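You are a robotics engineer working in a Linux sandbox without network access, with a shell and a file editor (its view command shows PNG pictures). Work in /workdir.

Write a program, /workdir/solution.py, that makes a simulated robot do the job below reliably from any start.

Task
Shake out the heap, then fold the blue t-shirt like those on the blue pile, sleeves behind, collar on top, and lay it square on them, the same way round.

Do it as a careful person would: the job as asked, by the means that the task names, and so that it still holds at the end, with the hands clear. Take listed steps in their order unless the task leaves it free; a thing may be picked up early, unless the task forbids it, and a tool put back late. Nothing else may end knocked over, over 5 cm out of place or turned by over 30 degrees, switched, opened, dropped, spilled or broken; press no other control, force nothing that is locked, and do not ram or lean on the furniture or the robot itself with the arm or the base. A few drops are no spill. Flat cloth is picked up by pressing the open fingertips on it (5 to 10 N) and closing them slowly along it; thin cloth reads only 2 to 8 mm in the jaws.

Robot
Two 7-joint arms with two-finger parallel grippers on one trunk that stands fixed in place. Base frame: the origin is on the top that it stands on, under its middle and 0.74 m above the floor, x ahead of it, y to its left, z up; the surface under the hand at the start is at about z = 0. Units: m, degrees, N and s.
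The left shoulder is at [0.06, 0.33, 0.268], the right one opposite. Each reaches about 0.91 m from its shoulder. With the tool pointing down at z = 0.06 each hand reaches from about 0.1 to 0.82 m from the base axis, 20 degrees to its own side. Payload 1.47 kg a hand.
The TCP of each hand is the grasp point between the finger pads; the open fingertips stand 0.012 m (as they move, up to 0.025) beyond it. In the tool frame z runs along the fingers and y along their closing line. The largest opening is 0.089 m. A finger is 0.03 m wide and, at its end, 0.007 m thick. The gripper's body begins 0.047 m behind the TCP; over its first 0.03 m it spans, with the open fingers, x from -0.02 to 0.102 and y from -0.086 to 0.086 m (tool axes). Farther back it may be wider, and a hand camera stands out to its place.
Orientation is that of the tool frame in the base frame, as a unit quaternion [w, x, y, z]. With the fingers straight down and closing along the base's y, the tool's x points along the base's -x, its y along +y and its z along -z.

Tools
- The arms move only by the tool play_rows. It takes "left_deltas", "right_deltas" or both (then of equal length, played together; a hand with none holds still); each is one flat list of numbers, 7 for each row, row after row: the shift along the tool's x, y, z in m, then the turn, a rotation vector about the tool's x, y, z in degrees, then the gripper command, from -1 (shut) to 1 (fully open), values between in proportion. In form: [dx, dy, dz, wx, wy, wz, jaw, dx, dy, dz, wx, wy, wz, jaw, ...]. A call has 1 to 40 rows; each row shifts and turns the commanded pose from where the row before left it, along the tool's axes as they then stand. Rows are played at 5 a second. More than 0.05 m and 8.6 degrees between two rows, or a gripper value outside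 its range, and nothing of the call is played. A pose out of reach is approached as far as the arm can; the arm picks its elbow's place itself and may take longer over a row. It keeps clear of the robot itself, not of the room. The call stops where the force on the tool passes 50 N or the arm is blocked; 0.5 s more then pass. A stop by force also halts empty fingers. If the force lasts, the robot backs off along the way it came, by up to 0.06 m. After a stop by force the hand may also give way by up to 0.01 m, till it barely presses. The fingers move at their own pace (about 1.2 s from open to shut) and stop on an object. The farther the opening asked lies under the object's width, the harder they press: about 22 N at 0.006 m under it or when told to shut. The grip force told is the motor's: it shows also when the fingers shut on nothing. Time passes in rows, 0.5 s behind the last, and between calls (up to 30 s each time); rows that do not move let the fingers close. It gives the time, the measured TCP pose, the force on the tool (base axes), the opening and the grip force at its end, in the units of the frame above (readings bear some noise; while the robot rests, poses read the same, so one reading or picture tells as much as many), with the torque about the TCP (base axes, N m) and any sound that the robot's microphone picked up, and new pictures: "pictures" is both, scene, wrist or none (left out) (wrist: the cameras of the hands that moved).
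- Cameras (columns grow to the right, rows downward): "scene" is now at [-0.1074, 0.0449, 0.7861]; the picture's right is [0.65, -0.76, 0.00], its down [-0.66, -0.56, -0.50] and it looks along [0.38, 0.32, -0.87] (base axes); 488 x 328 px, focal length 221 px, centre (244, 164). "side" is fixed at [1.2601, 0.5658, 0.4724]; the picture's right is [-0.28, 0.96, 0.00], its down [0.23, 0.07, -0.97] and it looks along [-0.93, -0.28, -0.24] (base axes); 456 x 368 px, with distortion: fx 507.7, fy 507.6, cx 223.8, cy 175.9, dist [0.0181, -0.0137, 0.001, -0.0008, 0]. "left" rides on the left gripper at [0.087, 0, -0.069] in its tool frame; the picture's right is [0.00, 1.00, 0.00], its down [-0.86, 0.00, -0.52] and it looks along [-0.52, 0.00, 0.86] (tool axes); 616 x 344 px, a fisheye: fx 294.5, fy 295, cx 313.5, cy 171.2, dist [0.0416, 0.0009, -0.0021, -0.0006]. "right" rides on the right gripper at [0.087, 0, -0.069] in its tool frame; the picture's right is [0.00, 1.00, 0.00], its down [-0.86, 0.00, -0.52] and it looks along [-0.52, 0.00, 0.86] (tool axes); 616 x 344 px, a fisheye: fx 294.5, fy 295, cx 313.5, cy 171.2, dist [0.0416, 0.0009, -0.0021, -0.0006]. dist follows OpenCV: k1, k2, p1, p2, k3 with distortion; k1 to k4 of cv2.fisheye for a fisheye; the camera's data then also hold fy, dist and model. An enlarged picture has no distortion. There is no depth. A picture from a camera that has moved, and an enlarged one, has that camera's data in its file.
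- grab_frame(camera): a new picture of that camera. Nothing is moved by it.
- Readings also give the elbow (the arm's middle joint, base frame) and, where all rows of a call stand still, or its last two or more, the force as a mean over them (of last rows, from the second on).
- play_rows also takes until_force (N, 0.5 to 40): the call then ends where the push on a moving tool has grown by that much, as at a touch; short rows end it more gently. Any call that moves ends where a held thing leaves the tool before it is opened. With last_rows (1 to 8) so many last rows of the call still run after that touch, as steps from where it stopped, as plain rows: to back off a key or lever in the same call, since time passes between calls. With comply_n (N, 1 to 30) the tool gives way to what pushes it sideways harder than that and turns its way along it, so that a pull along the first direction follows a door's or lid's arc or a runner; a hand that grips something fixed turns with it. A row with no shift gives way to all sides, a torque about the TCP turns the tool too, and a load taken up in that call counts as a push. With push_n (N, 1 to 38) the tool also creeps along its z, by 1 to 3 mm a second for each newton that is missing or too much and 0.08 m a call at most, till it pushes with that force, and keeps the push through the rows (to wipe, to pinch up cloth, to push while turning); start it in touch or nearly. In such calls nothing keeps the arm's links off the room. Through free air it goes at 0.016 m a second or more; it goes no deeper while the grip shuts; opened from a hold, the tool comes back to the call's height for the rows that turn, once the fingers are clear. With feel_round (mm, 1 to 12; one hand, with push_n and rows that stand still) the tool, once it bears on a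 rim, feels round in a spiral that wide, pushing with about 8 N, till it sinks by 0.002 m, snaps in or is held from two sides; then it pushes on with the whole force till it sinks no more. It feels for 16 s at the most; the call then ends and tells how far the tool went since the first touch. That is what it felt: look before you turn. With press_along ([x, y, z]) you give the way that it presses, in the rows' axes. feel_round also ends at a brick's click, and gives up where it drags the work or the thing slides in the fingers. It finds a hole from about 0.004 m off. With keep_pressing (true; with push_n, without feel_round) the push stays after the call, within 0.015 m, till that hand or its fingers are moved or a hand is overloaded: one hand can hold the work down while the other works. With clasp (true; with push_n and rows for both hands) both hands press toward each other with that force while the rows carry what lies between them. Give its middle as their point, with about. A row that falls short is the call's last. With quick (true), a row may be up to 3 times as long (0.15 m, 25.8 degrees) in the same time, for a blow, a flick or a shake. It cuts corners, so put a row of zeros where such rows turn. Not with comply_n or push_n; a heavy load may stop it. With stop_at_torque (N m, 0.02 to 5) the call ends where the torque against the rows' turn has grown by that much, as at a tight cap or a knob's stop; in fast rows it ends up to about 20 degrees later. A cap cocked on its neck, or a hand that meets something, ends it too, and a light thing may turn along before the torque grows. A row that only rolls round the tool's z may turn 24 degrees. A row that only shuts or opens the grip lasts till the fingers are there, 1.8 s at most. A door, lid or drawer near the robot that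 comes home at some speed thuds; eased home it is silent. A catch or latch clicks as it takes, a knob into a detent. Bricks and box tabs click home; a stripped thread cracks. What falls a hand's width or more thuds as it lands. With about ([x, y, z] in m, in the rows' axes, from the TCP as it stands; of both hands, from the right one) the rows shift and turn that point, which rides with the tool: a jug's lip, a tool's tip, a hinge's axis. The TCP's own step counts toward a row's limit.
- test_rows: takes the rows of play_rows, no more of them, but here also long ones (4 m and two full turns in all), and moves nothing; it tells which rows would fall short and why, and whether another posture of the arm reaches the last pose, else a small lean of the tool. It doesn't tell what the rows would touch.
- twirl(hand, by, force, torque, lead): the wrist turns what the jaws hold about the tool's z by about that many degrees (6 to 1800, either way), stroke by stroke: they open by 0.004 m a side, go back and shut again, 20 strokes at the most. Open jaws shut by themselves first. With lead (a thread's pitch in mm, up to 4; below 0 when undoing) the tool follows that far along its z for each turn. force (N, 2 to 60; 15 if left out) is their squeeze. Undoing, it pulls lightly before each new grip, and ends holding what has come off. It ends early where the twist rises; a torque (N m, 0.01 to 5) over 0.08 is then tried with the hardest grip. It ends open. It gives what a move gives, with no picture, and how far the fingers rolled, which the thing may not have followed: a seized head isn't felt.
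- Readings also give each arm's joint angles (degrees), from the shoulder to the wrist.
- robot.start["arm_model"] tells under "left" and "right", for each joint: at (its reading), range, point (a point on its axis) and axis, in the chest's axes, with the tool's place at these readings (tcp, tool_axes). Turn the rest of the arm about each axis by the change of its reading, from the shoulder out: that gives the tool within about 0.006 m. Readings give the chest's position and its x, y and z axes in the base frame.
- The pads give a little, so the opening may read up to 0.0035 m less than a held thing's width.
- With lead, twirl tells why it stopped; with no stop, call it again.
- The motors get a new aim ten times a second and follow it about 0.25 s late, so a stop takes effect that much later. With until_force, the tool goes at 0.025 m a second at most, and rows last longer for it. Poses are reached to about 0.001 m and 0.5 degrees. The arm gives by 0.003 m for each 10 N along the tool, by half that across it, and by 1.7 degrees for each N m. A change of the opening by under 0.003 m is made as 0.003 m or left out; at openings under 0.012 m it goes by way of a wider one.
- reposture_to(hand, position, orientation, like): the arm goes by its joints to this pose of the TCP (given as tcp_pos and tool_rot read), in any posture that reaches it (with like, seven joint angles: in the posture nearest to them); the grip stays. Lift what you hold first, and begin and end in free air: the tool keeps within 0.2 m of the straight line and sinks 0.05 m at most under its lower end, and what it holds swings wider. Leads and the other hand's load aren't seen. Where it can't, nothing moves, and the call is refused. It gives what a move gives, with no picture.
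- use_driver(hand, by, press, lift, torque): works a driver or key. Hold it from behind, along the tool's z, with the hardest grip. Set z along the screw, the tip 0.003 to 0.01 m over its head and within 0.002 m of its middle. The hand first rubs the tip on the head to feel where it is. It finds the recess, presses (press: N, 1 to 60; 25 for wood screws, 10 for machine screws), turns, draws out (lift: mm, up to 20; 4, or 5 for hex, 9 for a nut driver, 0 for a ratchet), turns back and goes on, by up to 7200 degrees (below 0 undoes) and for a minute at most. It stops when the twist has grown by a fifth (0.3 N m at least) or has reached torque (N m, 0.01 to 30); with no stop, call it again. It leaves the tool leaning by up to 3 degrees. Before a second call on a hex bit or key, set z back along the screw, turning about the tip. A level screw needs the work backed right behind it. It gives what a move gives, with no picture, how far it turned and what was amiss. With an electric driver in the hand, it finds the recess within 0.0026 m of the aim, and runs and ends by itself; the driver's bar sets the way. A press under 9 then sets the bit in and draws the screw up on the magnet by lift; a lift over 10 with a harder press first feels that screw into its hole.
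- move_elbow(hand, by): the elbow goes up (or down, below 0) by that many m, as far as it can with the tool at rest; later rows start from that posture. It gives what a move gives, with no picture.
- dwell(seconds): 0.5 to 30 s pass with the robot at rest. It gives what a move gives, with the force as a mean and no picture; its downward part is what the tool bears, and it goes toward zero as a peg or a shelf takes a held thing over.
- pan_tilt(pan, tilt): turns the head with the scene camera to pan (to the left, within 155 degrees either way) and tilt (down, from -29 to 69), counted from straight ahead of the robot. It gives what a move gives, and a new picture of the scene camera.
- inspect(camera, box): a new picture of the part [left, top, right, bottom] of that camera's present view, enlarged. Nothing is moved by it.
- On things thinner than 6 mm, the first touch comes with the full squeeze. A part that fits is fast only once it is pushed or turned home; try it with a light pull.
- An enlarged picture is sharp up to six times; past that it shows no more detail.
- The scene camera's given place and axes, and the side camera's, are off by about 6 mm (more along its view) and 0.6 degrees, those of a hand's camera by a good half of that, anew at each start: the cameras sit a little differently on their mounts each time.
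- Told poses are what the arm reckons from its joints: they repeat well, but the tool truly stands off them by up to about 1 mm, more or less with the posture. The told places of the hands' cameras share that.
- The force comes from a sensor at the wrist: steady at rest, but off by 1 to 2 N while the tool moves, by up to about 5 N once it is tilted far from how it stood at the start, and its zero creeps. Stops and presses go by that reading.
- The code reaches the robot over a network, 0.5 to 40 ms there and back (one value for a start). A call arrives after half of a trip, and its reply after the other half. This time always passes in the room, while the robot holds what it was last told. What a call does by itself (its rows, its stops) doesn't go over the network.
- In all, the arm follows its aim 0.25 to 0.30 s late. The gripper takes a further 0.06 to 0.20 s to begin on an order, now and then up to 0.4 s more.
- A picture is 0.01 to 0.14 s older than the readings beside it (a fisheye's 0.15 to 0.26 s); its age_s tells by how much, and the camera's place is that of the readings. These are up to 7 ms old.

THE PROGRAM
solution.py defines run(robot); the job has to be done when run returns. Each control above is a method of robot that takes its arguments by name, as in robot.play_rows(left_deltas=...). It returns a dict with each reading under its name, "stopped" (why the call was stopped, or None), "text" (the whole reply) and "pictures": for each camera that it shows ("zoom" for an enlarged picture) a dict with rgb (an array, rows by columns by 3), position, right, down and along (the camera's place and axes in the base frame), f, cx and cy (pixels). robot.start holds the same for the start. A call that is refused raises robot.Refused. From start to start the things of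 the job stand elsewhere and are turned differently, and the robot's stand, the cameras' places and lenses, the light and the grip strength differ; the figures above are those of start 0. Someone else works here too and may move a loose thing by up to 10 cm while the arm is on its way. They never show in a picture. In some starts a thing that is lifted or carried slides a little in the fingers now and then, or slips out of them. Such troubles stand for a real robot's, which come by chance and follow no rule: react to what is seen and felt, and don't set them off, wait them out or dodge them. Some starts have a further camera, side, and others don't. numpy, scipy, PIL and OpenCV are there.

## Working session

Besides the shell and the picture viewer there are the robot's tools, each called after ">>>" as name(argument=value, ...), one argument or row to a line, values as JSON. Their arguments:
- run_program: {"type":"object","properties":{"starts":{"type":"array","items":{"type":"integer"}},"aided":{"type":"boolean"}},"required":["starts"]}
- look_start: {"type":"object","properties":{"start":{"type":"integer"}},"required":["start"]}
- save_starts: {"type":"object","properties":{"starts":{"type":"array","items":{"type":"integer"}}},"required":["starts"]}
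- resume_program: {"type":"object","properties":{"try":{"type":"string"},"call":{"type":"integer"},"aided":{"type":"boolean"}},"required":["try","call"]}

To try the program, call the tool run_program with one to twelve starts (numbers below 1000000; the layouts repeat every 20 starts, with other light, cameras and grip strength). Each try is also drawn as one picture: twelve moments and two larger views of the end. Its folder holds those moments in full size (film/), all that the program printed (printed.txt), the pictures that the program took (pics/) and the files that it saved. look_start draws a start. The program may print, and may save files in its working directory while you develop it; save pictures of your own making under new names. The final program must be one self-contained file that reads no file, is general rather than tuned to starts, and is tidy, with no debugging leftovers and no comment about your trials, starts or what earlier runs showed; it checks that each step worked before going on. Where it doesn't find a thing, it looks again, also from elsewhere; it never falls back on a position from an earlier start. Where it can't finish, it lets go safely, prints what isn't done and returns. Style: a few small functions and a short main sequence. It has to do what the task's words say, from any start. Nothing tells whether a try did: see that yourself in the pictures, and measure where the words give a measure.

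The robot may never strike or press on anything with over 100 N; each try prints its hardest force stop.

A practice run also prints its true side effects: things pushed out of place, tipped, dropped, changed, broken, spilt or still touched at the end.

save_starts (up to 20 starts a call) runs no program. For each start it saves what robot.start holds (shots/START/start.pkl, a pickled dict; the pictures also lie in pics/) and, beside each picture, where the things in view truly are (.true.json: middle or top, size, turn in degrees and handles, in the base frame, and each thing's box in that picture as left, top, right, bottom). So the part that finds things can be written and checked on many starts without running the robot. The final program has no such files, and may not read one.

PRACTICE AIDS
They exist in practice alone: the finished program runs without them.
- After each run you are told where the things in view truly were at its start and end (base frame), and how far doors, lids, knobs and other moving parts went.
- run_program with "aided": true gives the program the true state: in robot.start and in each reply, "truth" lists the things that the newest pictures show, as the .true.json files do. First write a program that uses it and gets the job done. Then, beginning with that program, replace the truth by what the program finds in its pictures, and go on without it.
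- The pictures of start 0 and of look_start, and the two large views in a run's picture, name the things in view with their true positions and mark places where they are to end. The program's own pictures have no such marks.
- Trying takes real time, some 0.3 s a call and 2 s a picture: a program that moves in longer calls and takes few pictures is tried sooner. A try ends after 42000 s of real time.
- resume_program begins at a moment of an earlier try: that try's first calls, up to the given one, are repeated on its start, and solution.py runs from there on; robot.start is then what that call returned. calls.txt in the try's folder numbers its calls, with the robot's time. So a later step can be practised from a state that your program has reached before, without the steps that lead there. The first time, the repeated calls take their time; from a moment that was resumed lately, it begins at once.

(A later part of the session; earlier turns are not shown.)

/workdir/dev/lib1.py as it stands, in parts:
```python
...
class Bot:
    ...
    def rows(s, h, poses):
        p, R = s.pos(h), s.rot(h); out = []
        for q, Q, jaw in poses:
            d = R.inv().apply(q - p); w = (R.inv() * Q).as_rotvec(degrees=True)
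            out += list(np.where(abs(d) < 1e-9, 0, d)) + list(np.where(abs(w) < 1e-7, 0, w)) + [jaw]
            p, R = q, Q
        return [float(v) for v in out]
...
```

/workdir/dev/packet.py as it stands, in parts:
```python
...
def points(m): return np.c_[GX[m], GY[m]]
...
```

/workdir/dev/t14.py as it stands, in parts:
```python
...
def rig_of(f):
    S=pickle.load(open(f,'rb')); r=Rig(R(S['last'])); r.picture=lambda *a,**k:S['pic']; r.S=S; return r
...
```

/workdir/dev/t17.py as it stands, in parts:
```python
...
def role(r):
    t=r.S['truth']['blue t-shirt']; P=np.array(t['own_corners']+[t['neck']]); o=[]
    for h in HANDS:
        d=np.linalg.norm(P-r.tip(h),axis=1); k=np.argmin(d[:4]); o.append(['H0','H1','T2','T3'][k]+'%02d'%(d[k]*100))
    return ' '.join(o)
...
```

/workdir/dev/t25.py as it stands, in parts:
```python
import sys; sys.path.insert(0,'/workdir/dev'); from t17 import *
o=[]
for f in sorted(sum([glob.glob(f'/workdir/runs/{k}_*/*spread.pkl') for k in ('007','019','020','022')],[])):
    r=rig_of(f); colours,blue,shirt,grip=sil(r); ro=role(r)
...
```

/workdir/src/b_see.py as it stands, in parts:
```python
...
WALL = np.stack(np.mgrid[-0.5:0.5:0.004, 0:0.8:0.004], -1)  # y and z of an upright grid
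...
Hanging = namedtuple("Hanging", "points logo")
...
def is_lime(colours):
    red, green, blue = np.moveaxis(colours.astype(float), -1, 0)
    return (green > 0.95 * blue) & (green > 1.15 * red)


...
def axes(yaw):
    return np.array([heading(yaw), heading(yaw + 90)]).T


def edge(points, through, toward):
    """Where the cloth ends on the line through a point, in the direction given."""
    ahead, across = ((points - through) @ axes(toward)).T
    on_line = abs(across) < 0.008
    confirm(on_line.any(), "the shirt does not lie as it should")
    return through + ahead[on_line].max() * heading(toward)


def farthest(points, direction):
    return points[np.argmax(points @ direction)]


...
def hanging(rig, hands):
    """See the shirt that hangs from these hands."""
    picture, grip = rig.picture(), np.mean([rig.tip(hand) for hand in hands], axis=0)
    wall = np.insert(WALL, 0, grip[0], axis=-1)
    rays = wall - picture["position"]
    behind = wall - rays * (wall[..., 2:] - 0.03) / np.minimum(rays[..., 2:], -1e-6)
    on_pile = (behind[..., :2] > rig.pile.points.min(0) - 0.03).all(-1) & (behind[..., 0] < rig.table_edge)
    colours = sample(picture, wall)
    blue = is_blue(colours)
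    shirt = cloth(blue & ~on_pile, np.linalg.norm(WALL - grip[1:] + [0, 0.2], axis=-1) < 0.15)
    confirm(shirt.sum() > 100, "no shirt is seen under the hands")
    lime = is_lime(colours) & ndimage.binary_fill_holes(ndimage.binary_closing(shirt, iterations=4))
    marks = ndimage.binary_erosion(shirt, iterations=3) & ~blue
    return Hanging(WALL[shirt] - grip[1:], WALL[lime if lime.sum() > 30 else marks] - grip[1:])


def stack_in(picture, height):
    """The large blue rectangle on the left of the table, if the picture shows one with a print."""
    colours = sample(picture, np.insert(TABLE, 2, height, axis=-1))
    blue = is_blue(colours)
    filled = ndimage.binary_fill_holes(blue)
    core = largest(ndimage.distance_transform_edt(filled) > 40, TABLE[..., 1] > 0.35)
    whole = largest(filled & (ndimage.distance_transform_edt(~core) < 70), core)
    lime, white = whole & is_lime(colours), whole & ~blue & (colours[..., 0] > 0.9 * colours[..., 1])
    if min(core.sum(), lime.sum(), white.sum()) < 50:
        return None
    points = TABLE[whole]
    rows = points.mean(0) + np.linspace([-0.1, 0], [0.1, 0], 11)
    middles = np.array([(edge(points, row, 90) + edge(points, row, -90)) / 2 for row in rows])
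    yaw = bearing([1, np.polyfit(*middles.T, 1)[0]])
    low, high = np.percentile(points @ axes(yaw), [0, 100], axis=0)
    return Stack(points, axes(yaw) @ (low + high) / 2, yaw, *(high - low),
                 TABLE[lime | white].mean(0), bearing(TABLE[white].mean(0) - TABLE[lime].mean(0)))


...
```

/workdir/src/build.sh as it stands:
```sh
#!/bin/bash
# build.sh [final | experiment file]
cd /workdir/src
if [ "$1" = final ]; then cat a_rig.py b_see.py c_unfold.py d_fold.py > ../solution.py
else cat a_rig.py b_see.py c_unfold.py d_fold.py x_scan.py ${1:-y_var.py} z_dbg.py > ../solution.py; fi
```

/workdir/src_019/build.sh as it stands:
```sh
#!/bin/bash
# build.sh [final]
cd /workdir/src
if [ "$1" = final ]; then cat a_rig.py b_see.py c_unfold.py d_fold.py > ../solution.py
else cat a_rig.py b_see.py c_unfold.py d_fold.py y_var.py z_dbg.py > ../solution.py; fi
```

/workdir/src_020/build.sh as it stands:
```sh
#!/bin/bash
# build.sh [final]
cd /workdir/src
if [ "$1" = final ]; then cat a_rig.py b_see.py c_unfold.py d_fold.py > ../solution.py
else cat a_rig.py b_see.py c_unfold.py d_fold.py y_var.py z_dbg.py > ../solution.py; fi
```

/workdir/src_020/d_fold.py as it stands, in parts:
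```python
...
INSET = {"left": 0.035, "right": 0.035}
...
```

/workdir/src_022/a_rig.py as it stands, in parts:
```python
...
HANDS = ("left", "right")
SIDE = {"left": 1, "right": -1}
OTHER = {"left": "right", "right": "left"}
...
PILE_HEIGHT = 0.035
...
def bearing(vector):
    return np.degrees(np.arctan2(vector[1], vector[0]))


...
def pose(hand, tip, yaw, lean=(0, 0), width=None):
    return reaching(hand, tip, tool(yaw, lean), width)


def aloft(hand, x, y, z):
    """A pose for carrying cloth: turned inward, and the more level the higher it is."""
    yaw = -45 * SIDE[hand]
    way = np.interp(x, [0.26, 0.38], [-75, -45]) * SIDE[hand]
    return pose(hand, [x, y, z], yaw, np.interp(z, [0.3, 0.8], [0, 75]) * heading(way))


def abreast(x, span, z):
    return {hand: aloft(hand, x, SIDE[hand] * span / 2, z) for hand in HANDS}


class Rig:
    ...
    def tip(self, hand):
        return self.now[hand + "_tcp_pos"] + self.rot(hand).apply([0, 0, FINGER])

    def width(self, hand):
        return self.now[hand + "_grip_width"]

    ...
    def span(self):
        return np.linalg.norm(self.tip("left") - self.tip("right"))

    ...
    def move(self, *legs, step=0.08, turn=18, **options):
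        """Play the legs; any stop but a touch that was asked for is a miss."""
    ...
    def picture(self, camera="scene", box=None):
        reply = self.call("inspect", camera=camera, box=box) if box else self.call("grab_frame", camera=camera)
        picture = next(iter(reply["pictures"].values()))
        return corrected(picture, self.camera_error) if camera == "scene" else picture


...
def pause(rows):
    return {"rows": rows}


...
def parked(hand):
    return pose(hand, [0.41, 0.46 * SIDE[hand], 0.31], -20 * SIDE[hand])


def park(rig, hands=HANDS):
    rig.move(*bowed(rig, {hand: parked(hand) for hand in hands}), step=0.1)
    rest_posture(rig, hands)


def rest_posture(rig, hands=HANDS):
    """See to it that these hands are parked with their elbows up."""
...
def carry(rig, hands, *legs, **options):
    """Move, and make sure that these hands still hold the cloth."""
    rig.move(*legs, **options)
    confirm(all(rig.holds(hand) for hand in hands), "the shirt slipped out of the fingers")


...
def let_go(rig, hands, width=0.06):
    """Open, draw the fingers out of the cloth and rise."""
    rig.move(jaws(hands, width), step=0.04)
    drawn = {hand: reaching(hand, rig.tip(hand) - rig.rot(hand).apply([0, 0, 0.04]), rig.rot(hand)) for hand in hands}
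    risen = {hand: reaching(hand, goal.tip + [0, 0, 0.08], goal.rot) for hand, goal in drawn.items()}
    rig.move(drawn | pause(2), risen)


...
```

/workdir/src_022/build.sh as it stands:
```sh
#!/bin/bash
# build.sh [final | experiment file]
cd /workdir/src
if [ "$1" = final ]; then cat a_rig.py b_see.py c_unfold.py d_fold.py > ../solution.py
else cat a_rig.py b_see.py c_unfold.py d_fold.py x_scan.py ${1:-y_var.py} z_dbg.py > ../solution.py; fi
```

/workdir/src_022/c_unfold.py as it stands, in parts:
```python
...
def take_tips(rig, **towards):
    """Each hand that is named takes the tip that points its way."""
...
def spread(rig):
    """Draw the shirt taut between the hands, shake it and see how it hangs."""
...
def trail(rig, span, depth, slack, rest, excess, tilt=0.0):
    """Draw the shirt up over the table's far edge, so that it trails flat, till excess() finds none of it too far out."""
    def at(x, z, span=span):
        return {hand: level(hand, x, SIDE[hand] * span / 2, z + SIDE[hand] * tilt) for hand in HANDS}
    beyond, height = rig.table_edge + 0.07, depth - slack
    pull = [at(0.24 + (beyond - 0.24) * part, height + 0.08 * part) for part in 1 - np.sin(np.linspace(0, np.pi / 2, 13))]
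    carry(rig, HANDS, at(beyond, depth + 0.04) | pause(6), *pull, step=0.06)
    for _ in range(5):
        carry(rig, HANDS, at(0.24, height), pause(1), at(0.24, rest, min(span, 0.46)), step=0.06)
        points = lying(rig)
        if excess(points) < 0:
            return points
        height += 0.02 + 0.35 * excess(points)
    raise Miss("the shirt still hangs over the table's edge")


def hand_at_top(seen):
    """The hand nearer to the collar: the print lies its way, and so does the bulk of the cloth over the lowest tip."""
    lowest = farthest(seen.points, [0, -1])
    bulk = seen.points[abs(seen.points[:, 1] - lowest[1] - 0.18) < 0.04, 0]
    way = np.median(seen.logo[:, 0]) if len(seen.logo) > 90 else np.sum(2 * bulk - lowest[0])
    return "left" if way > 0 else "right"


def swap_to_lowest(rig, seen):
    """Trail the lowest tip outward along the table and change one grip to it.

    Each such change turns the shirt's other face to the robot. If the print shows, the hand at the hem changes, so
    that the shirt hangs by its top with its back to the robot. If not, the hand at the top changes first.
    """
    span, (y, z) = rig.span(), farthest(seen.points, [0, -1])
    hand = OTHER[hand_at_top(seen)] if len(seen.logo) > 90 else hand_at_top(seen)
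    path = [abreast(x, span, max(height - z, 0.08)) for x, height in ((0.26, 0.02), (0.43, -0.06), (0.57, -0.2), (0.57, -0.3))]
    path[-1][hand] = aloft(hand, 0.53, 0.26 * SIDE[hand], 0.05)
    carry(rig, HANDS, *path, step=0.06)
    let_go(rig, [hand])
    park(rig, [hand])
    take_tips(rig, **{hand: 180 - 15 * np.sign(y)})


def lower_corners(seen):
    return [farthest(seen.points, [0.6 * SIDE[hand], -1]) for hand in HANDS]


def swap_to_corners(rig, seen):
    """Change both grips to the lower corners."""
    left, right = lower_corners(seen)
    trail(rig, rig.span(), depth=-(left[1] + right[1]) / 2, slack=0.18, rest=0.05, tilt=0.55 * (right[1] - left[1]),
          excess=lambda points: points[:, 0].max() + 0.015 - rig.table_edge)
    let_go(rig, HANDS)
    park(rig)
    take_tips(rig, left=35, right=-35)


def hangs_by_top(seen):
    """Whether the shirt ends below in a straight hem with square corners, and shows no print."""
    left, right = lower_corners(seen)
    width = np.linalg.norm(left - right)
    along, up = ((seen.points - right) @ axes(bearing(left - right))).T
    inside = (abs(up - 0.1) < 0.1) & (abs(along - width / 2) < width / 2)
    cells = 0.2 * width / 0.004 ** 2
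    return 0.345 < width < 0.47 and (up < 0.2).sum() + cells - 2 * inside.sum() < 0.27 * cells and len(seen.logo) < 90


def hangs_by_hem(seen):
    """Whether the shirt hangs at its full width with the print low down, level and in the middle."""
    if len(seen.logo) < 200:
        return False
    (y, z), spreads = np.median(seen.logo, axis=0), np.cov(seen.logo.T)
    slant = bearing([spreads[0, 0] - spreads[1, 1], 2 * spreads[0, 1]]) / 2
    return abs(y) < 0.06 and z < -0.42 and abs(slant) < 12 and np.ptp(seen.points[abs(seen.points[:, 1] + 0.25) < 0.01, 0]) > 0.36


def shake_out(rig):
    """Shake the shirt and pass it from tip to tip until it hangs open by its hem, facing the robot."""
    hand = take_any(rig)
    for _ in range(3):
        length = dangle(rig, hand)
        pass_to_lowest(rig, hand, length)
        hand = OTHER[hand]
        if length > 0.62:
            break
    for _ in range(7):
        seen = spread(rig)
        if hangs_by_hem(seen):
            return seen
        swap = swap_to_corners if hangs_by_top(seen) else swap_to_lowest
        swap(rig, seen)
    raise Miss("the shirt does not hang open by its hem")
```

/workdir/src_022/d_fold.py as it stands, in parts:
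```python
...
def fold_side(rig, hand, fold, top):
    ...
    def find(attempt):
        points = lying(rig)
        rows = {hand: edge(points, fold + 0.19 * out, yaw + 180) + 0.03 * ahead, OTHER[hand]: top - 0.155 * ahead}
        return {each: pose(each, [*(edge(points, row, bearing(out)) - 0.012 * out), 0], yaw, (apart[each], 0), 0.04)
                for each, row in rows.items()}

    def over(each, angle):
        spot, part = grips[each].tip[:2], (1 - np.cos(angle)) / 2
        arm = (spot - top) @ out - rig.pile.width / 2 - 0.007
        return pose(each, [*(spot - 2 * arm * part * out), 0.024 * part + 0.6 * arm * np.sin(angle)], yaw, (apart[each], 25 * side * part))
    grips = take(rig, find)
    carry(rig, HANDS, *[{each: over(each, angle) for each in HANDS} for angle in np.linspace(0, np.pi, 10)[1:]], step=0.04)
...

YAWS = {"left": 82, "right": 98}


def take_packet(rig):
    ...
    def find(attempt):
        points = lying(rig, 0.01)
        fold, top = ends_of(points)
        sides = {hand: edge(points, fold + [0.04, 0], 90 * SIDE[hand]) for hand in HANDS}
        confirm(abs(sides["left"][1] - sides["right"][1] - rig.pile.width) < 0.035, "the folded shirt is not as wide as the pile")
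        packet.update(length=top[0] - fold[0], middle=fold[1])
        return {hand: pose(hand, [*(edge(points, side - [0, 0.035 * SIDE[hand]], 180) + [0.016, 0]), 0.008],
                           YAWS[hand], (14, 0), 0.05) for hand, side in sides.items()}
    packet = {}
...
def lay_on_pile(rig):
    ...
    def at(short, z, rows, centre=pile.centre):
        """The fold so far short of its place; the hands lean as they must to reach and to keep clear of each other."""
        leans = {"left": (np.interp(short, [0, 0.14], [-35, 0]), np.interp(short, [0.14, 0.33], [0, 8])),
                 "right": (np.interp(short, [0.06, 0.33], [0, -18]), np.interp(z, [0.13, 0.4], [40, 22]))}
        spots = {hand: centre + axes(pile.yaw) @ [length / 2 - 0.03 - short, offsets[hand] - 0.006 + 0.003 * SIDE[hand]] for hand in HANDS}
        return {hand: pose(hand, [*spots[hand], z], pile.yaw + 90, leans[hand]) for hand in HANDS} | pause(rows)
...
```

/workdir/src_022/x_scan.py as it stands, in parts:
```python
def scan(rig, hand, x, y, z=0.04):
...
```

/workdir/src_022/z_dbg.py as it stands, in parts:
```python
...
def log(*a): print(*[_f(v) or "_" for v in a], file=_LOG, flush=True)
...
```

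```bash
cd /workdir; cat > dev/ed.py <<'E'
def sub(f,a,b):
    s=open(f).read(); assert s.count(a)==1,(f,a,s.count(a)); open(f,'w').write(s.replace(a,b))
def between(f,a,b,new):
    s=open(f).read(); i=s.index(a); j=s.index(b,i); open(f,'w').write(s[:i]+new+s[j:])
A,B,C,D=('/workdir/src/%s.py'%n for n in('a_rig','b_see','c_unfold','d_fold'))
E
python - <<'E'
import sys; sys.path.insert(0,'dev'); from ed import *
between(B,'    lime = is_lime(colours) & ndimage','\n\ndef stack_in','''    lime = is_lime(colours) & ndimage.binary_erosion(ndimage.binary_fill_holes(ndimage.binary_closing(shirt, iterations=4)), iterations=2)
    pale = ndimage.binary_erosion(shirt, iterations=3) & ~blue
    logo = lime if lime.sum() > 30 else pale & (pale.sum() > 150)
    return Hanging(WALL[shirt] - grip[1:], WALL[logo] - grip[1:])
''')
sub(C,'if len(seen.logo) > 90 else np.sum','if len(seen.logo) else np.sum')
between(C,'    span, (y, z) = rig.span(), farthest','\n\ndef lower_corners','''    span, (y, z) = rig.span(), farthest(seen.points, [0, -1])
    hand = OTHER[hand_at_top(seen)] if len(seen.logo) else hand_at_top(seen)
    path = [abreast(x, span, max(height - z, 0.08)) for x, height in ((0.25, 0.02), (0.40, -0.06), (0.53, -0.2))]
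    carry(rig, HANDS, *path, abreast(0.49, min(span, 0.52), 0.06), step=0.06)
    let_go(rig, [hand])
    other = OTHER[hand]
    carry(rig, [other], {hand: parked(hand), other: aloft(other, 0.54, 0.32 * SIDE[other], 0.13)})
    rest_posture(rig, [hand])
    take_tips(rig, **{hand: 180 - 15 * np.sign(y)})
''')
sub(C,'''    left, right = lower_corners(seen)
    trail(rig, rig.span(), depth=-(left[1] + right[1]) / 2, slack=0.18, rest=0.05, tilt=0.55 * (right[1] - left[1]),
''','''    left, right = lower_corners(seen)
    tilt = 0.55 * (right[1] - left[1])
    trail(rig, rig.span(), depth=-seen.points[:, 1].min() - abs(tilt), slack=0.17, rest=0.05, tilt=tilt,
''')
sub(C,'''    for _ in range(5):
        carry(rig, HANDS, at(0.24, height)''','''    for _ in range(7):
        carry(rig, HANDS, at(0.24, height)''')
sub(C,'height += 0.02 + 0.35 * excess(points)','height += 0.025 + 0.35 * excess(points)')
sub(C,'< 0.27 * cells and len(seen.logo) < 90','< 0.27 * cells and not len(seen.logo)')
between(C,'def hangs_by_hem','def shake_out','''def hangs_by_hem(seen, drop, slant):
    """Whether the print hangs in the middle, at least so far under the hands and level within so many degrees."""
    if len(seen.logo) < 100:
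        return False
    (y, z), spreads = np.median(seen.logo, axis=0), np.cov(seen.logo.T)
    return abs(y) < 0.06 and z < -drop and abs(bearing([spreads[0, 0] - spreads[1, 1], 2 * spreads[0, 1]])) < 2 * slant


''')
sub(C,'''    for _ in range(7):
        seen = spread(rig)
        if hangs_by_hem(seen):
            return seen
        swap = swap_to_corners if hangs_by_top(seen) else swap_to_lowest
''','''    for _ in range(8):
        seen = spread(rig)
        if hangs_by_hem(seen, drop=0.448, slant=9) and rig.span() > 0.39:
            return seen
        swap = swap_to_corners if hangs_by_top(seen) or hangs_by_hem(seen, drop=0.36, slant=18) else swap_to_lowest
''')
sub(D,'''        return {each: pose(each, [*(edge(points, row, bearing(out)) - 0.012 * out), 0], yaw, (apart[each], 0), 0.04)
                for each, row in rows.items()}
''','''        inset, width = 0.012 + 0.012 * attempt, 0.04 + 0.01 * attempt
        return {each: pose(each, [*(edge(points, row, bearing(out)) - inset * out), 0], yaw, (apart[each], 0), width)
                for each, row in rows.items()}
''')
sub(D,'''        return pose(each, [*(spot - 2 * arm * part * out), 0.024 * part + 0.6 * arm * np.sin(angle)], yaw, (apart[each], 25 * side * part))
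''','''        spot = spot + part * (0.012 * (each == hand) * ahead - 2 * arm * out)
        return pose(each, [*spot, 0.024 * part + 0.6 * arm * np.sin(angle)], yaw, (apart[each], 25 * side * part))
''')
sub(D,'YAWS = {"left": 82, "right": 98}\n','INSET = [0.035]\n')
sub(D,'''side - [0, 0.035 * SIDE[hand]], 180) + [0.016, 0]), 0.008],
                           YAWS[hand], (14, 0), 0.05)''','''side - [0, INSET[0] * SIDE[hand]], 180) + [0.019, 0]), 0.008],
                           90 - 8 * SIDE[hand], (14, 0), 0.052)''')
sub(D,'[length / 2 - 0.03 - short, offsets[hand] - 0.006 + 0.003 * SIDE[hand]]','[length / 2 - 0.04 - short, offsets[hand] - 0.009 + 0.008 * SIDE[hand]]')
E
cat > dev/t19.py <<'E'
import sys; sys.path.insert(0,'/workdir/dev'); from t17 import *
n=0
for f in sorted(sum([glob.glob(f'/workdir/runs/{k}_*/*spread.pkl') for k in sys.argv[1:]],[])):
    r=rig_of(f); r.pile=pile; r.table_edge=0.6
    try: s=hanging(r,HANDS)
    except Miss: continue
    ro=role(r); k='GO' if hangs_by_hem(s,0.448,9) and r.span()>0.39 else 'hem' if hangs_by_hem(s,0.36,18) else 'TOP' if hangs_by_top(s) else hand_at_top(s)[0].upper()
    want='L' if ro[0]=='T' and ro[5]=='H' else 'R' if ro[0]=='H' and ro[5]=='T' else 'GO' if ro[0]=='H' else 'L/R' if len(s.logo) else 'TOP'; n+=1
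    if k not in want: print(f[14:-11].replace('_start','_').replace('/s','/').ljust(10),ro,k,want,'sp%.2f n%3d'%(r.span(),len(s.logo)),r3(np.median(s.logo,0)) if len(s.logo) else '')
print(n)
E
python dev/t19.py 007 019 020 022
```

```text
007_3/013  T301 H000 R L sp0.53 n  0 
007_32/007 T303 T201 L TOP sp0.54 n  0 
007_7/004  H002 T200 L R sp0.63 n  0 
019_40/021 H003 T209 L R sp0.49 n  0 
019_43/019 H100 T302 L R sp0.68 n  0 
019_44/021 T303 H000 R L sp0.44 n  0 
019_45/014 H001 H103 R GO sp0.35 n 50 [-0.116, -0.354]
020_64/012 H103 H002 hem GO sp0.39 n225 [0.045, -0.436]
020_67/009 H008 T218 L R sp0.57 n  0 
020_67/018 T201 H001 R L sp0.51 n  0 
020_70/010 H002 H101 L GO sp0.42 n  0 
020_79/013 H101 H002 hem GO sp0.42 n261 [0.02, -0.436]
022_80/013 H101 T300 L R sp0.52 n 88 [0.02, -0.104]
022_80/015 H101 T227 L R sp0.35 n  0 
022_80/017 T301 T224 L TOP sp0.35 n  0 
022_81/011 T329 T300 R TOP sp0.30 n  0 
022_84/011 H101 H002 hem GO sp0.41 n224 [0.009, -0.401]
022_86/013 H000 T300 L R sp0.50 n 59 [0.017, -0.265]
022_86/015 T228 T300 R TOP sp0.39 n  0 
022_87/009 H011 T214 L R sp0.57 n  0 
022_87/018 H001 H100 L GO sp0.40 n  0 
022_88/011 H101 H002 hem GO sp0.41 n193 [0.016, -0.381]
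022_88/013 H101 T218 L R sp0.52 n  0 
022_91/013 T303 H116 R L sp0.51 n  0 
022_91/015 T302 H002 R L sp0.47 n  0 
022_91/017 T303 T201 L TOP sp0.52 n  0 
022_95/017 H103 H002 hem GO sp0.36 n185 [-0.012, -0.377]
022_97/011 H101 H002 hem GO sp0.37 n242 [0.028, -0.441]
171
```

```bash
cd /workdir; cat > src/y_var.py <<'E'

TRACE = "dangle spread take_packet trail swap_to_lowest swap_to_corners ends_of lies_well get_ready pinch halve fold_sides far_edge"
CAP = 205
class Done(Exception): pass
_dangle, _check, _confirm, _get_ready, _swap, _lay, _carry = dangle, lies_well, confirm, get_ready, swap_to_lowest, lay_on_pile, carry
def get_ready(rig):
    v = int(rig.robot.start["left_tcp_pos"][0] * 1e4 + 0.5) % 2
    INSET[0] = (0.035, 0.024)[v]; log("VARIANT", v); _get_ready(rig); log("PILE", *rig.pile[1:], rig.camera_error)
def dangle(rig, hand):
    if rig.now["time"] > CAP - 90: raise Done
    return _dangle(rig, hand)
def swap_to_lowest(rig, seen):
    if rig.now["time"] > CAP - 45: raise Done
    return _swap(rig, seen)
def confirm(fact, otherwise):
    if not fact:
        who = sys._getframe(2).f_code.co_name if sys._getframe(1).f_code.co_name in ("carry", "find", "edge") else sys._getframe(1).f_code.co_name
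        log("MISS", sys._getframe(1).f_code.co_name, who, otherwise, _S["rig"].now["time"], _S["rig"].width("left"), _S["rig"].width("right"))
        if " as the pile" in otherwise: return
    _confirm(fact, otherwise)
def packet(rig):
    rig.picture("scene", [130, 40, 360, 260] if rig.tip("left")[1] < 0.3 else [20, 60, 240, 300])
    if "side" in rig.robot.start["pictures"]: rig.picture("side")
def carry(rig, hands, *legs, **options):
    _carry(rig, hands, *legs, **options)
    if sys._getframe(1).f_code.co_name == "lay_on_pile" and rig.tip("left")[2] > 0.3: packet(rig)
def lay_on_pile(rig):
    _lay(rig)
def on_pile(rig, ahead, aside, z, rows=1):
    spot = rig.pile.centre + axes(rig.pile.yaw) @ [ahead, aside]
    return {"left": pose("left", [*spot, PILE_HEIGHT + z], rig.pile.yaw, width=0.05)} | pause(rows)
def lies_well(rig):
    scan(rig, "left", *rig.pile.centre)
    end = rig.pile.length / 2
    rig.move(on_pile(rig, end - 0.04, 0, 0.08), on_pile(rig, end - 0.04, 0, 0.014, 4), pause(1)); log("TUG", rig.now["left_force"])
    rig.move(on_pile(rig, end - 0.02, 0, 0.014, 3), pause(1), on_pile(rig, end - 0.02, 0, 0.09, 2))
    scan(rig, "left", *rig.pile.centre)
    legs = []
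    for a, b in (0.12, 0.09), (0.065, 0.08), (0.01, 0.08), (0.01, -0.08), (0.065, -0.08), (0.12, -0.09):
        legs += [on_pile(rig, a, b, 0.075, 2), pause(1), on_pile(rig, a, b, 0.02, 2), pause(1), on_pile(rig, a, b, 0.075), pause(1)]
    rig.move(*legs)
    scan(rig, "left", *rig.pile.centre); park(rig, ["left"]); log("CHECK", bool(_check(rig))); raise Done
E
bash src/build.sh; cat dev/t16.py | head -40; SP=0.68 TOP=42/s011 python dev/t16.py "[0.36,0.52,2]" 2>&1 | tail -30 | cut -c1-220
```

```text
import sys,pickle,os,glob,numpy as np,cv2
sys.path.insert(0,'/workdir/dev'); import mock, t17
os.chdir('/tmp')
G={}; exec(open('/workdir/solution.py').read(),G); S=pickle.load(open('/workdir/shots/0/start.pkl','rb'))
F=lambda p:glob.glob('/workdir/runs/'+p+'*')[0]; L=lambda p:pickle.load(open(F(p),'rb'))['pic']
PILE=np.array(eval(sys.argv[1])) if len(sys.argv)>1 else None
tri=lambda x,y:[(x,y),(0.25,y+0.2),(0.25,y-0.2)]; body=[(0.56,0.235),(0.56,-0.23),(0.2,-0.23),(0.2,0.235)]
top=lambda c,n:[(n,0.23),(c-0.25,0.23),(c-0.14,0.3),(c,0.07),(c-0.025,0),(c,-0.07),(c-0.14,-0.3),(c-0.25,-0.23),(n,-0.23)]
seq=iter(['018_start0/s002','018_start0/s005','018_start0/s003','007_start0/s001',[(0.39,0.0),(0.3,-0.25),(0.5,-0.25)],
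 [(0.3,0.1),(0.55,0.3),(0.55,-0.2)],[(0.3,-0.05),(0.55,0.2),(0.55,-0.2)],body,body,top(0.64,0.2),top(0.6,0.2),top(0.6,0.215),
 '014_start0/s008','014_start0/s008','014_start0/s010','014_start0/s010','014_start0/s010','018_start0/s003','014_start0/s012','018_start0/s003']+['018_start0/s003']*50)
def pics(m):
    k=next(seq); return L(k) if isinstance(k,str) else mock.synth([k],L('014_start0/s006'))
hs=iter([('019_start40/s005',['right']),*[('019_start'+k,['left','right']) for k in('40/s007','40/s009',os.environ.get('TOP','40/s011'),'44/s011')]])
h0=G['hanging']
def hanging(rig,hands):
    f,hands=next(hs); r=t17.rig_of(F(f)); r.pile=t17.pile; r.table_edge=0.6; return h0(r,hands)
G['hanging']=hanging
NS=iter([0.76,0.45,float(os.environ.get('SP',0.52)),0.45])
class M(mock.Mock):
    def pan_tilt(s,pan,tilt): return s.out(pictures={'scene':L('018_start0/s001')})
    def play_rows(s,**k):
        f=sys._getframe(1); names=[]
        while f: names.append(f.f_code.co_name); f=f.f_back
        import io,contextlib; b=io.StringIO()
        stop=None
        if 'until_force' in k: NS0=[max(1,int((next(NS)-(s.p['left'][1]-s.p['right'][1]-0.033))/0.01))]; k={**k,'left_deltas':k['left_deltas'][:7*NS0[0]],'right_deltas':k['right_deltas'][:7*NS0[0]]}; stop='as much as was asked'
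        with contextlib.redirect_stdout(b): o=super().play_rows(**k)
        if b.getvalue(): print([n for n in names if n not in('call','move','carry','<module>','run','fold_and_stack','play_rows')][:2],b.getvalue().strip())
        return dict(o,stopped=stop)
G['seen_tip']=lambda rig,p,h:rig.tip(h)
if PILE is not None:
    s0=G['stack_in']; G['stack_in']=lambda p,h:(lambda s:s._replace(centre=PILE[:2],yaw=PILE[2],points=s.points+PILE[:2]-s.centre))(s0(p,h))
def confirm(f,o):
    if not f: print('   CONFIRM FAILED',o)
G['confirm']=confirm
m=M(S,pics); G['run'](m); print(m.t,m.n); print(''.join(l[:200].rstrip()+'\n' for l in open('log.txt') if not l.startswith(('  snap','pinch','  force','  short spread'))))
PILE [0.36,0.52] 2.000 0.350 0.281 [0.394,0.518] -179.974 [0.0,0.0,0.0,0.0,0.0,0.0]
get_ready t=13.6 w=0.089,0.089 ->None v=0
dangle t=23.0 w=0.089,0.005 ->0.759 hand=right other=left
dangle t=23.0 w=0.089,0.005 ->0.759 hand=right
spread t=41.1 w=0.005,0.005 ->None span=0.509
swap_to_lowest t=51.9 w=0.005,0.005 ->None span=0.700 y=0.104 z=-0.390 hand=right other=left
swap_to_lowest t=51.9 w=0.005,0.005 ->None
spread t=60.1 w=0.005,0.005 ->None span=0.339
swap_to_lowest t=71.3 w=0.005,0.005 ->None span=0.415 y=-0.008 z=-0.638 hand=left other=right
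swap_to_lowest t=71.3 w=0.005,0.005 ->None
spread t=83.3 w=0.005,0.005 ->None span=0.375
trail t=90.1 w=0.005,0.005 ->None span=0.620 depth=0.448 slack=0.170 rest=0.050 tilt=0.018 beyond=0.672 height=0.278 _=0
swap_to_corners t=96.6 w=0.005,0.005 ->None left=[0.168,-0.466] right=[-0.252,-0.434] tilt=0.018
spread t=102.8 w=0.005,0.005 ->None span=0.433
trail t=111.7 w=0.005,0.005 ->None span=0.392 depth=0.710 slack=0.235 rest=0.290 tilt=0.000 beyond=0.672 height=0.506 _=1
halve t=119.6 w=0.045000002,0.045000002 ->None more=0.058 fold=[0.243,-0.001] span=0.412 yaw=0.000
ends_of t=119.6 w=0.045000002,0.045000002 ->([0.238,-0.02],[0.613,-0.055]) inside=[0.278,-0.031] fold=[0.238,-0.02]
fold_sides t=140.4 w=0.039999981999999996,0.039999981999999996 ->None fold=[0.238,-0.02] top=[0.613,-0.055] hand=left
ends_of t=142.4 w=0.089,0.039999981999999996 ->([0.232,0.016],[0.607,-0.064]) inside=[0.272,0.007] fold=[0.232,0.016]
take_packet t=146.6 w=0.005,0.005 ->(0.375,(0.163,-0.163)) packet=(0.375,0.016)
TOP _
TUG (0,0,0)
TOP _
TOP _
lies_well t=188.6 w=0.089,0.0350000065 ->True beyond=[-0.007,-0.005]
CHECK True
lies_well t=188.6 w=0.089,0.0350000065 ->None end=0.178 a=0.120 b=-0.090
ABORT _ 188.600
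wall 17.419
```

```bash
cd /workdir; SP=0.68 TOP=42/s011 python dev/t16.py "[0.36,0.52,2]" 2>&1 | grep "^\[\|CONFIRM" | cut -c1-200
```

```text
['pinch', 'take'] call 55 t=123.1 rows 15 {'gap': (0.02, 9)} {'left': [0.44, -0.29, 0.03], 'right': [0.26, -0.25, 0.03]}
['pinch', 'take'] call 56 t=123.8 rows 1 {'gap': (0.02, 0)} {'left': [0.44, -0.29, 0.03], 'right': [0.26, -0.25, 0.03]}
['fold_side', 'fold_sides'] call 57 t=126.1 rows 9 {'gap': (0.025, 0)} {'left': [0.46, -0.07, 0.05], 'right': [0.29, -0.08, 0.05]}
   CONFIRM FAILED the folded shirt is not as wide as the pile
['lay_on_pile', 'lay_on_pile'] call 72 t=153.2 rows 17 {'gap': (0.029, 16)} {'left': [0.17, 0.67, 0.47], 'right': [0.19, 0.32, 0.47]}
['lay_on_pile', 'lay_on_pile'] call 73 t=156.9 rows 16 {'gap': (0.025, 1)} {'left': [0.52, 0.69, 0.1], 'right': [0.51, 0.33, 0.09]}
```

>>> run_program(
  starts=[100,101,102,103,104,105,106,107,108,109,110,115],
  aided=true,
)

```text
start 100: the program ran to its end; ended at 175 s after 86 calls; force stops 1, the hardest at 55 N; side effects: staff tee is still touched; picture: runs/023_start100/film.png
truly, at the start (base frame, m): blue t-shirt middle [0.342, 0.198, 0.044], its own corners (two of the hem, then the upper outer ends) [[0.248, 0.19, 0.004], [0.352, 0.216, 0.002], [0.261, 0.073, 0.012], [0.273, 0.257, 0.001]], the middle of its top edge [0.451, 0.166, 0.005], 12% lying open; folded blue t-shirt middle [0.37, 0.521, 0.029], turned 89.0 degrees; folded blue t-shirt middle [0.364, 0.53, 0.009], turned 87.0 degrees
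truly, at the end (base frame, m): blue t-shirt middle [0.375, 0.021, 0.011], its own corners (two of the hem, then the upper outer ends) [[0.485, -0.102, 0.011], [0.554, 0.18, 0.013], [0.494, 0.216, 0.017], [0.411, 0.004, 0.01]], the middle of its top edge [0.562, -0.053, 0.002], 35% lying open; folded blue t-shirt middle [0.37, 0.521, 0.029], turned 89.0 degrees; folded blue t-shirt middle [0.364, 0.53, 0.009], turned 87.0 degrees
Not done yet: stopped in row 1 (left hand): the force on the tool passed its limit at 55 N (the readings are from after the stop) (hand on the other arm); the commanded pose is now the measured one.

start 101: the program ran to its end; ended at 259 s after 129 calls; force stops 0; side effects: none; picture: runs/023_start101/film.png
truly, at the start (base frame, m): blue t-shirt middle [0.342, 0.198, 0.044], its own corners (two of the hem, then the upper outer ends) [[0.248, 0.19, 0.004], [0.352, 0.216, 0.002], [0.261, 0.073, 0.012], [0.273, 0.257, 0.001]], the middle of its top edge [0.451, 0.166, 0.005], 12% lying open; folded blue t-shirt middle [0.371, 0.526, 0.029], turned 97.0 degrees; folded blue t-shirt middle [0.366, 0.526, 0.009], turned 95.0 degrees
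truly, at the end (base frame, m): blue t-shirt middle [0.399, 0.523, 0.053], its own corners (two of the hem, then the upper outer ends) [[0.286, 0.436, 0.052], [0.252, 0.594, 0.046], [0.311, 0.566, 0.043], [0.367, 0.465, 0.04]], the middle of its top edge [0.219, 0.476, 0.041], 28% lying open; green shorts middle [0.395, -0.564, 0.04], its own corners (two of the hem, then the upper outer ends) [[0.338, -0.381, 0.031], [0.323, -0.398, 0.042], [0.242, -0.512, 0.033], [0.243, -0.501, 0.043]], the middle of its top edge [0.234, -0.692, 0.049], 33% lying open; folded blue t-shirt middle [0.371, 0.526, 0.029], turned 97.0 degrees; folded green shorts middle [0.373, -0.549, 0.024], turned 91.0 degrees; folded blue t-shirt middle [0.366, 0.526, 0.009], turned 95.0 degrees; folded green shorts middle [0.391, -0.535, 0.008], turned 89.0 degrees

start 102: the program ran to its end; ended at 247 s after 125 calls; force stops 0; side effects: none; picture: runs/023_start102/film.png
truly, at the start (base frame, m): blue t-shirt middle [0.358, 0.177, 0.054], its own corners (two of the hem, then the upper outer ends) [[0.44, 0.138, 0.002], [0.415, 0.156, 0.002], [0.446, 0.225, 0.026], [0.435, 0.218, 0.001]], the middle of its top edge [0.328, 0.187, 0.087], 10% lying open; folded blue t-shirt middle [0.353, 0.535, 0.029], turned 89.0 degrees; folded blue t-shirt middle [0.348, 0.545, 0.009], turned 86.0 degrees
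truly, at the end (base frame, m): blue t-shirt middle [0.365, 0.523, 0.051], its own corners (two of the hem, then the upper outer ends) [[0.25, 0.494, 0.041], [0.251, 0.599, 0.051], [0.319, 0.62, 0.042], [0.324, 0.334, 0.015]], the middle of its top edge [0.163, 0.518, 0.043], 32% lying open; green shorts middle [0.395, -0.564, 0.04], its own corners (two of the hem, then the upper outer ends) [[0.338, -0.381, 0.031], [0.323, -0.398, 0.042], [0.243, -0.512, 0.033], [0.243, -0.501, 0.043]], the middle of its top edge [0.235, -0.692, 0.049], 33% lying open; folded blue t-shirt middle [0.353, 0.535, 0.029], turned 89.0 degrees; folded green shorts middle [0.373, -0.549, 0.024], turned 91.0 degrees; folded blue t-shirt middle [0.348, 0.545, 0.009], turned 86.0 degrees; folded green shorts middle [0.391, -0.534, 0.008], turned 89.0 degrees

start 103: the program ran to its end; ended at 269 s after 140 calls; force stops 0; side effects: none; picture: runs/023_start103/film.png
truly, at the start (base frame, m): blue t-shirt middle [0.358, 0.153, 0.044], its own corners (two of the hem, then the upper outer ends) [[0.452, 0.16, 0.003], [0.348, 0.134, 0.002], [0.439, 0.278, 0.012], [0.427, 0.093, 0.001]], the middle of its top edge [0.249, 0.184, 0.005], 12% lying open; folded blue t-shirt middle [0.351, 0.543, 0.029], turned 92.0 degrees; folded blue t-shirt middle [0.345, 0.549, 0.009], turned 90.0 degrees
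truly, at the end (base frame, m): blue t-shirt middle [0.382, 0.54, 0.053], its own corners (two of the hem, then the upper outer ends) [[0.254, 0.459, 0.048], [0.263, 0.612, 0.041], [0.303, 0.611, 0.054], [0.367, 0.472, 0.043]], the middle of its top edge [0.189, 0.527, 0.041], 29% lying open; green shorts middle [0.395, -0.564, 0.04], its own corners (two of the hem, then the upper outer ends) [[0.338, -0.381, 0.031], [0.323, -0.398, 0.042], [0.243, -0.512, 0.033], [0.243, -0.501, 0.043]], the middle of its top edge [0.235, -0.692, 0.049], 33% lying open; folded blue t-shirt middle [0.351, 0.543, 0.029], turned 92.0 degrees; folded green shorts middle [0.373, -0.549, 0.024], turned 91.0 degrees; folded blue t-shirt middle [0.345, 0.549, 0.009], turned 90.0 degrees; folded green shorts middle [0.391, -0.534, 0.008], turned 89.0 degrees

start 104: the program ran to its end; ended at 241 s after 128 calls; force stops 0; side effects: none; picture: runs/023_start104/film.png
truly, at the start (base frame, m): blue t-shirt middle [0.358, 0.177, 0.054], its own corners (two of the hem, then the upper outer ends) [[0.44, 0.138, 0.002], [0.415, 0.155, 0.002], [0.446, 0.225, 0.026], [0.435, 0.218, 0.001]], the middle of its top edge [0.328, 0.186, 0.087], 10% lying open; folded blue t-shirt middle [0.36, 0.517, 0.029], turned 92.0 degrees; folded blue t-shirt middle [0.354, 0.523, 0.009], turned 90.0 degrees
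truly, at the end (base frame, m): blue t-shirt middle [0.389, 0.515, 0.053], its own corners (two of the hem, then the upper outer ends) [[0.249, 0.457, 0.043], [0.256, 0.552, 0.041], [0.317, 0.6, 0.043], [0.374, 0.407, 0.04]], the middle of its top edge [0.201, 0.494, 0.041], 29% lying open; green shorts middle [0.395, -0.564, 0.04], its own corners (two of the hem, then the upper outer ends) [[0.338, -0.381, 0.031], [0.323, -0.398, 0.042], [0.242, -0.512, 0.033], [0.243, -0.501, 0.043]], the middle of its top edge [0.234, -0.692, 0.049], 33% lying open; folded blue t-shirt middle [0.36, 0.517, 0.029], turned 92.0 degrees; folded green shorts middle [0.373, -0.549, 0.024], turned 91.0 degrees; folded blue t-shirt middle [0.354, 0.523, 0.009], turned 90.0 degrees; folded green shorts middle [0.391, -0.535, 0.008], turned 89.0 degrees

start 105: the program ran to its end; ended at 258 s after 134 calls; force stops 0; side effects: none; picture: runs/023_start105/film.png
truly, at the start (base frame, m): blue t-shirt middle [0.358, 0.153, 0.044], its own corners (two of the hem, then the upper outer ends) [[0.452, 0.16, 0.003], [0.348, 0.134, 0.002], [0.439, 0.278, 0.012], [0.427, 0.093, 0.001]], the middle of its top edge [0.249, 0.184, 0.005], 12% lying open; folded blue t-shirt middle [0.371, 0.505, 0.029], turned 90.0 degrees; folded blue t-shirt middle [0.365, 0.514, 0.009], turned 88.0 degrees
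truly, at the end (base frame, m): blue t-shirt middle [0.393, 0.495, 0.053], its own corners (two of the hem, then the upper outer ends) [[0.24, 0.464, 0.044], [0.245, 0.564, 0.042], [0.338, 0.529, 0.044], [0.368, 0.422, 0.042]], the middle of its top edge [0.211, 0.489, 0.041], 28% lying open; folded blue t-shirt middle [0.371, 0.505, 0.029], turned 90.0 degrees; green shorts middle [0.395, -0.564, 0.04], its own corners (two of the hem, then the upper outer ends) [[0.338, -0.381, 0.031], [0.323, -0.398, 0.042], [0.243, -0.512, 0.033], [0.243, -0.501, 0.043]], the middle of its top edge [0.235, -0.692, 0.049], 33% lying open; folded green shorts middle [0.373, -0.549, 0.024], turned 91.0 degrees; folded blue t-shirt middle [0.365, 0.514, 0.009], turned 88.0 degrees; folded green shorts middle [0.391, -0.534, 0.008], turned 89.0 degrees

start 106: the program ran to its end; ended at 347 s after 172 calls; force stops 0; side effects: none; picture: runs/023_start106/film.png
truly, at the start (base frame, m): blue t-shirt middle [0.358, 0.177, 0.054], its own corners (two of the hem, then the upper outer ends) [[0.44, 0.138, 0.002], [0.415, 0.155, 0.002], [0.446, 0.225, 0.026], [0.435, 0.218, 0.001]], the middle of its top edge [0.328, 0.186, 0.087], 10% lying open; folded blue t-shirt middle [0.354, 0.493, 0.029], turned 91.0 degrees; folded blue t-shirt middle [0.348, 0.5, 0.009], turned 89.0 degrees
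truly, at the end (base frame, m): blue t-shirt middle [0.391, 0.496, 0.054], its own corners (two of the hem, then the upper outer ends) [[0.306, 0.441, 0.041], [0.315, 0.557, 0.041], [0.311, 0.568, 0.05], [0.348, 0.413, 0.041]], the middle of its top edge [0.172, 0.506, 0.044], 30% lying open; folded blue t-shirt middle [0.354, 0.493, 0.029], turned 91.0 degrees; green shorts middle [0.395, -0.564, 0.04], its own corners (two of the hem, then the upper outer ends) [[0.338, -0.381, 0.031], [0.323, -0.398, 0.042], [0.242, -0.512, 0.033], [0.243, -0.501, 0.043]], the middle of its top edge [0.234, -0.692, 0.049], 33% lying open; folded green shorts middle [0.373, -0.549, 0.024], turned 91.0 degrees; folded blue t-shirt middle [0.348, 0.5, 0.009], turned 89.0 degrees; folded green shorts middle [0.391, -0.535, 0.008], turned 89.0 degrees

start 107: the program ran to its end; ended at 172 s after 78 calls; force stops 0; side effects: staff tee is still touched; picture: runs/023_start107/film.png
truly, at the start (base frame, m): blue t-shirt middle [0.342, 0.174, 0.054], its own corners (two of the hem, then the upper outer ends) [[0.26, 0.212, 0.002], [0.285, 0.195, 0.002], [0.254, 0.125, 0.026], [0.265, 0.132, 0.001]], the middle of its top edge [0.372, 0.164, 0.087], 10% lying open; folded blue t-shirt middle [0.36, 0.526, 0.029], turned 92.0 degrees; folded blue t-shirt middle [0.354, 0.533, 0.009], turned 89.0 degrees
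truly, at the end (base frame, m): blue t-shirt middle [0.432, -0.038, 0.675], its own corners (two of the hem, then the upper outer ends) [[0.402, 0.37, 0.747], [0.437, 0.117, 0.501], [0.42, -0.357, 0.75], [0.41, -0.111, 0.532]], the middle of its top edge [0.467, -0.259, 0.608], 13% lying open

start 108: the program ran to its end; ended at 240 s after 127 calls; force stops 0; side effects: none; picture: runs/023_start108/film.png
truly, at the start (base frame, m): blue t-shirt middle [0.358, 0.177, 0.054], its own corners (two of the hem, then the upper outer ends) [[0.44, 0.138, 0.002], [0.415, 0.155, 0.002], [0.446, 0.225, 0.026], [0.435, 0.218, 0.001]], the middle of its top edge [0.328, 0.186, 0.087], 10% lying open; folded blue t-shirt middle [0.383, 0.527, 0.029], turned 91.0 degrees; folded blue t-shirt middle [0.376, 0.535, 0.009], turned 88.0 degrees
truly, at the end (base frame, m): blue t-shirt middle [0.417, 0.526, 0.053], its own corners (two of the hem, then the upper outer ends) [[0.285, 0.484, 0.045], [0.281, 0.592, 0.041], [0.362, 0.628, 0.04], [0.397, 0.405, 0.047]], the middle of its top edge [0.23, 0.5, 0.041], 28% lying open; green shorts middle [0.395, -0.564, 0.04], its own corners (two of the hem, then the upper outer ends) [[0.338, -0.381, 0.031], [0.323, -0.398, 0.042], [0.242, -0.512, 0.033], [0.243, -0.501, 0.043]], the middle of its top edge [0.234, -0.692, 0.049], 33% lying open; folded blue t-shirt middle [0.383, 0.527, 0.029], turned 91.0 degrees; folded green shorts middle [0.373, -0.549, 0.024], turned 91.0 degrees; folded blue t-shirt middle [0.376, 0.535, 0.009], turned 88.0 degrees; folded green shorts middle [0.391, -0.535, 0.008], turned 89.0 degrees

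start 109: the program ran to its end; ended at 167 s after 82 calls; force stops 0; side effects: staff tee is still touched; picture: runs/023_start109/film.png
truly, at the start (base frame, m): blue t-shirt middle [0.358, 0.153, 0.044], its own corners (two of the hem, then the upper outer ends) [[0.452, 0.16, 0.003], [0.348, 0.134, 0.002], [0.439, 0.278, 0.012], [0.427, 0.093, 0.001]], the middle of its top edge [0.249, 0.184, 0.005], 12% lying open; folded blue t-shirt middle [0.365, 0.506, 0.029], turned 88.0 degrees; folded blue t-shirt middle [0.36, 0.517, 0.009], turned 86.0 degrees
truly, at the end (base frame, m): blue t-shirt middle [0.436, -0.05, 0.527], its own corners (two of the hem, then the upper outer ends) [[0.428, 0.187, 0.757], [0.444, 0.131, 0.449], [0.462, -0.081, 0.158], [0.432, -0.201, 0.766]], the middle of its top edge [0.397, -0.234, 0.445], 11% lying open

start 110: the program ran to its end; ended at 258 s after 128 calls; force stops 0; side effects: none; picture: runs/023_start110/film.png
truly, at the start (base frame, m): blue t-shirt middle [0.341, 0.198, 0.044], its own corners (two of the hem, then the upper outer ends) [[0.248, 0.19, 0.004], [0.352, 0.216, 0.002], [0.261, 0.073, 0.012], [0.273, 0.257, 0.001]], the middle of its top edge [0.451, 0.166, 0.005], 12% lying open; folded blue t-shirt middle [0.352, 0.53, 0.029], turned 92.0 degrees; folded blue t-shirt middle [0.346, 0.537, 0.009], turned 89.0 degrees
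truly, at the end (base frame, m): blue t-shirt middle [0.371, 0.535, 0.055], its own corners (two of the hem, then the upper outer ends) [[0.251, 0.473, 0.043], [0.263, 0.599, 0.041], [0.334, 0.586, 0.04], [0.348, 0.501, 0.043]], the middle of its top edge [0.197, 0.54, 0.042], 25% lying open; green shorts middle [0.395, -0.564, 0.04], its own corners (two of the hem, then the upper outer ends) [[0.338, -0.381, 0.031], [0.323, -0.398, 0.042], [0.243, -0.512, 0.033], [0.243, -0.501, 0.043]], the middle of its top edge [0.235, -0.692, 0.049], 33% lying open; folded blue t-shirt middle [0.352, 0.53, 0.029], turned 92.0 degrees; folded green shorts middle [0.373, -0.549, 0.024], turned 91.0 degrees; folded blue t-shirt middle [0.346, 0.537, 0.009], turned 89.0 degrees; folded green shorts middle [0.391, -0.534, 0.008], turned 89.0 degrees

start 115: the program ran to its end; ended at 237 s after 125 calls; force stops 0; side effects: none; picture: runs/023_start115/film.png
truly, at the start (base frame, m): blue t-shirt middle [0.358, 0.177, 0.054], its own corners (two of the hem, then the upper outer ends) [[0.44, 0.138, 0.002], [0.415, 0.155, 0.002], [0.446, 0.225, 0.026], [0.435, 0.218, 0.001]], the middle of its top edge [0.328, 0.186, 0.087], 10% lying open; folded blue t-shirt middle [0.385, 0.504, 0.029], turned 91.0 degrees; folded blue t-shirt middle [0.379, 0.512, 0.009], turned 88.0 degrees
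truly, at the end (base frame, m): blue t-shirt middle [0.407, 0.502, 0.052], its own corners (two of the hem, then the upper outer ends) [[0.286, 0.467, 0.041], [0.241, 0.597, 0.047], [0.336, 0.596, 0.04], [0.405, 0.392, 0.04]], the middle of its top edge [0.225, 0.48, 0.041], 30% lying open; folded blue t-shirt middle [0.385, 0.504, 0.029], turned 91.0 degrees; green shorts middle [0.395, -0.564, 0.04], its own corners (two of the hem, then the upper outer ends) [[0.338, -0.381, 0.031], [0.323, -0.398, 0.042], [0.242, -0.512, 0.033], [0.243, -0.501, 0.043]], the middle of its top edge [0.234, -0.692, 0.049], 33% lying open; folded green shorts middle [0.373, -0.549, 0.024], turned 91.0 degrees; folded blue t-shirt middle [0.379, 0.512, 0.009], turned 88.0 degrees; folded green shorts middle [0.391, -0.535, 0.008], turned 89.0 degrees
```

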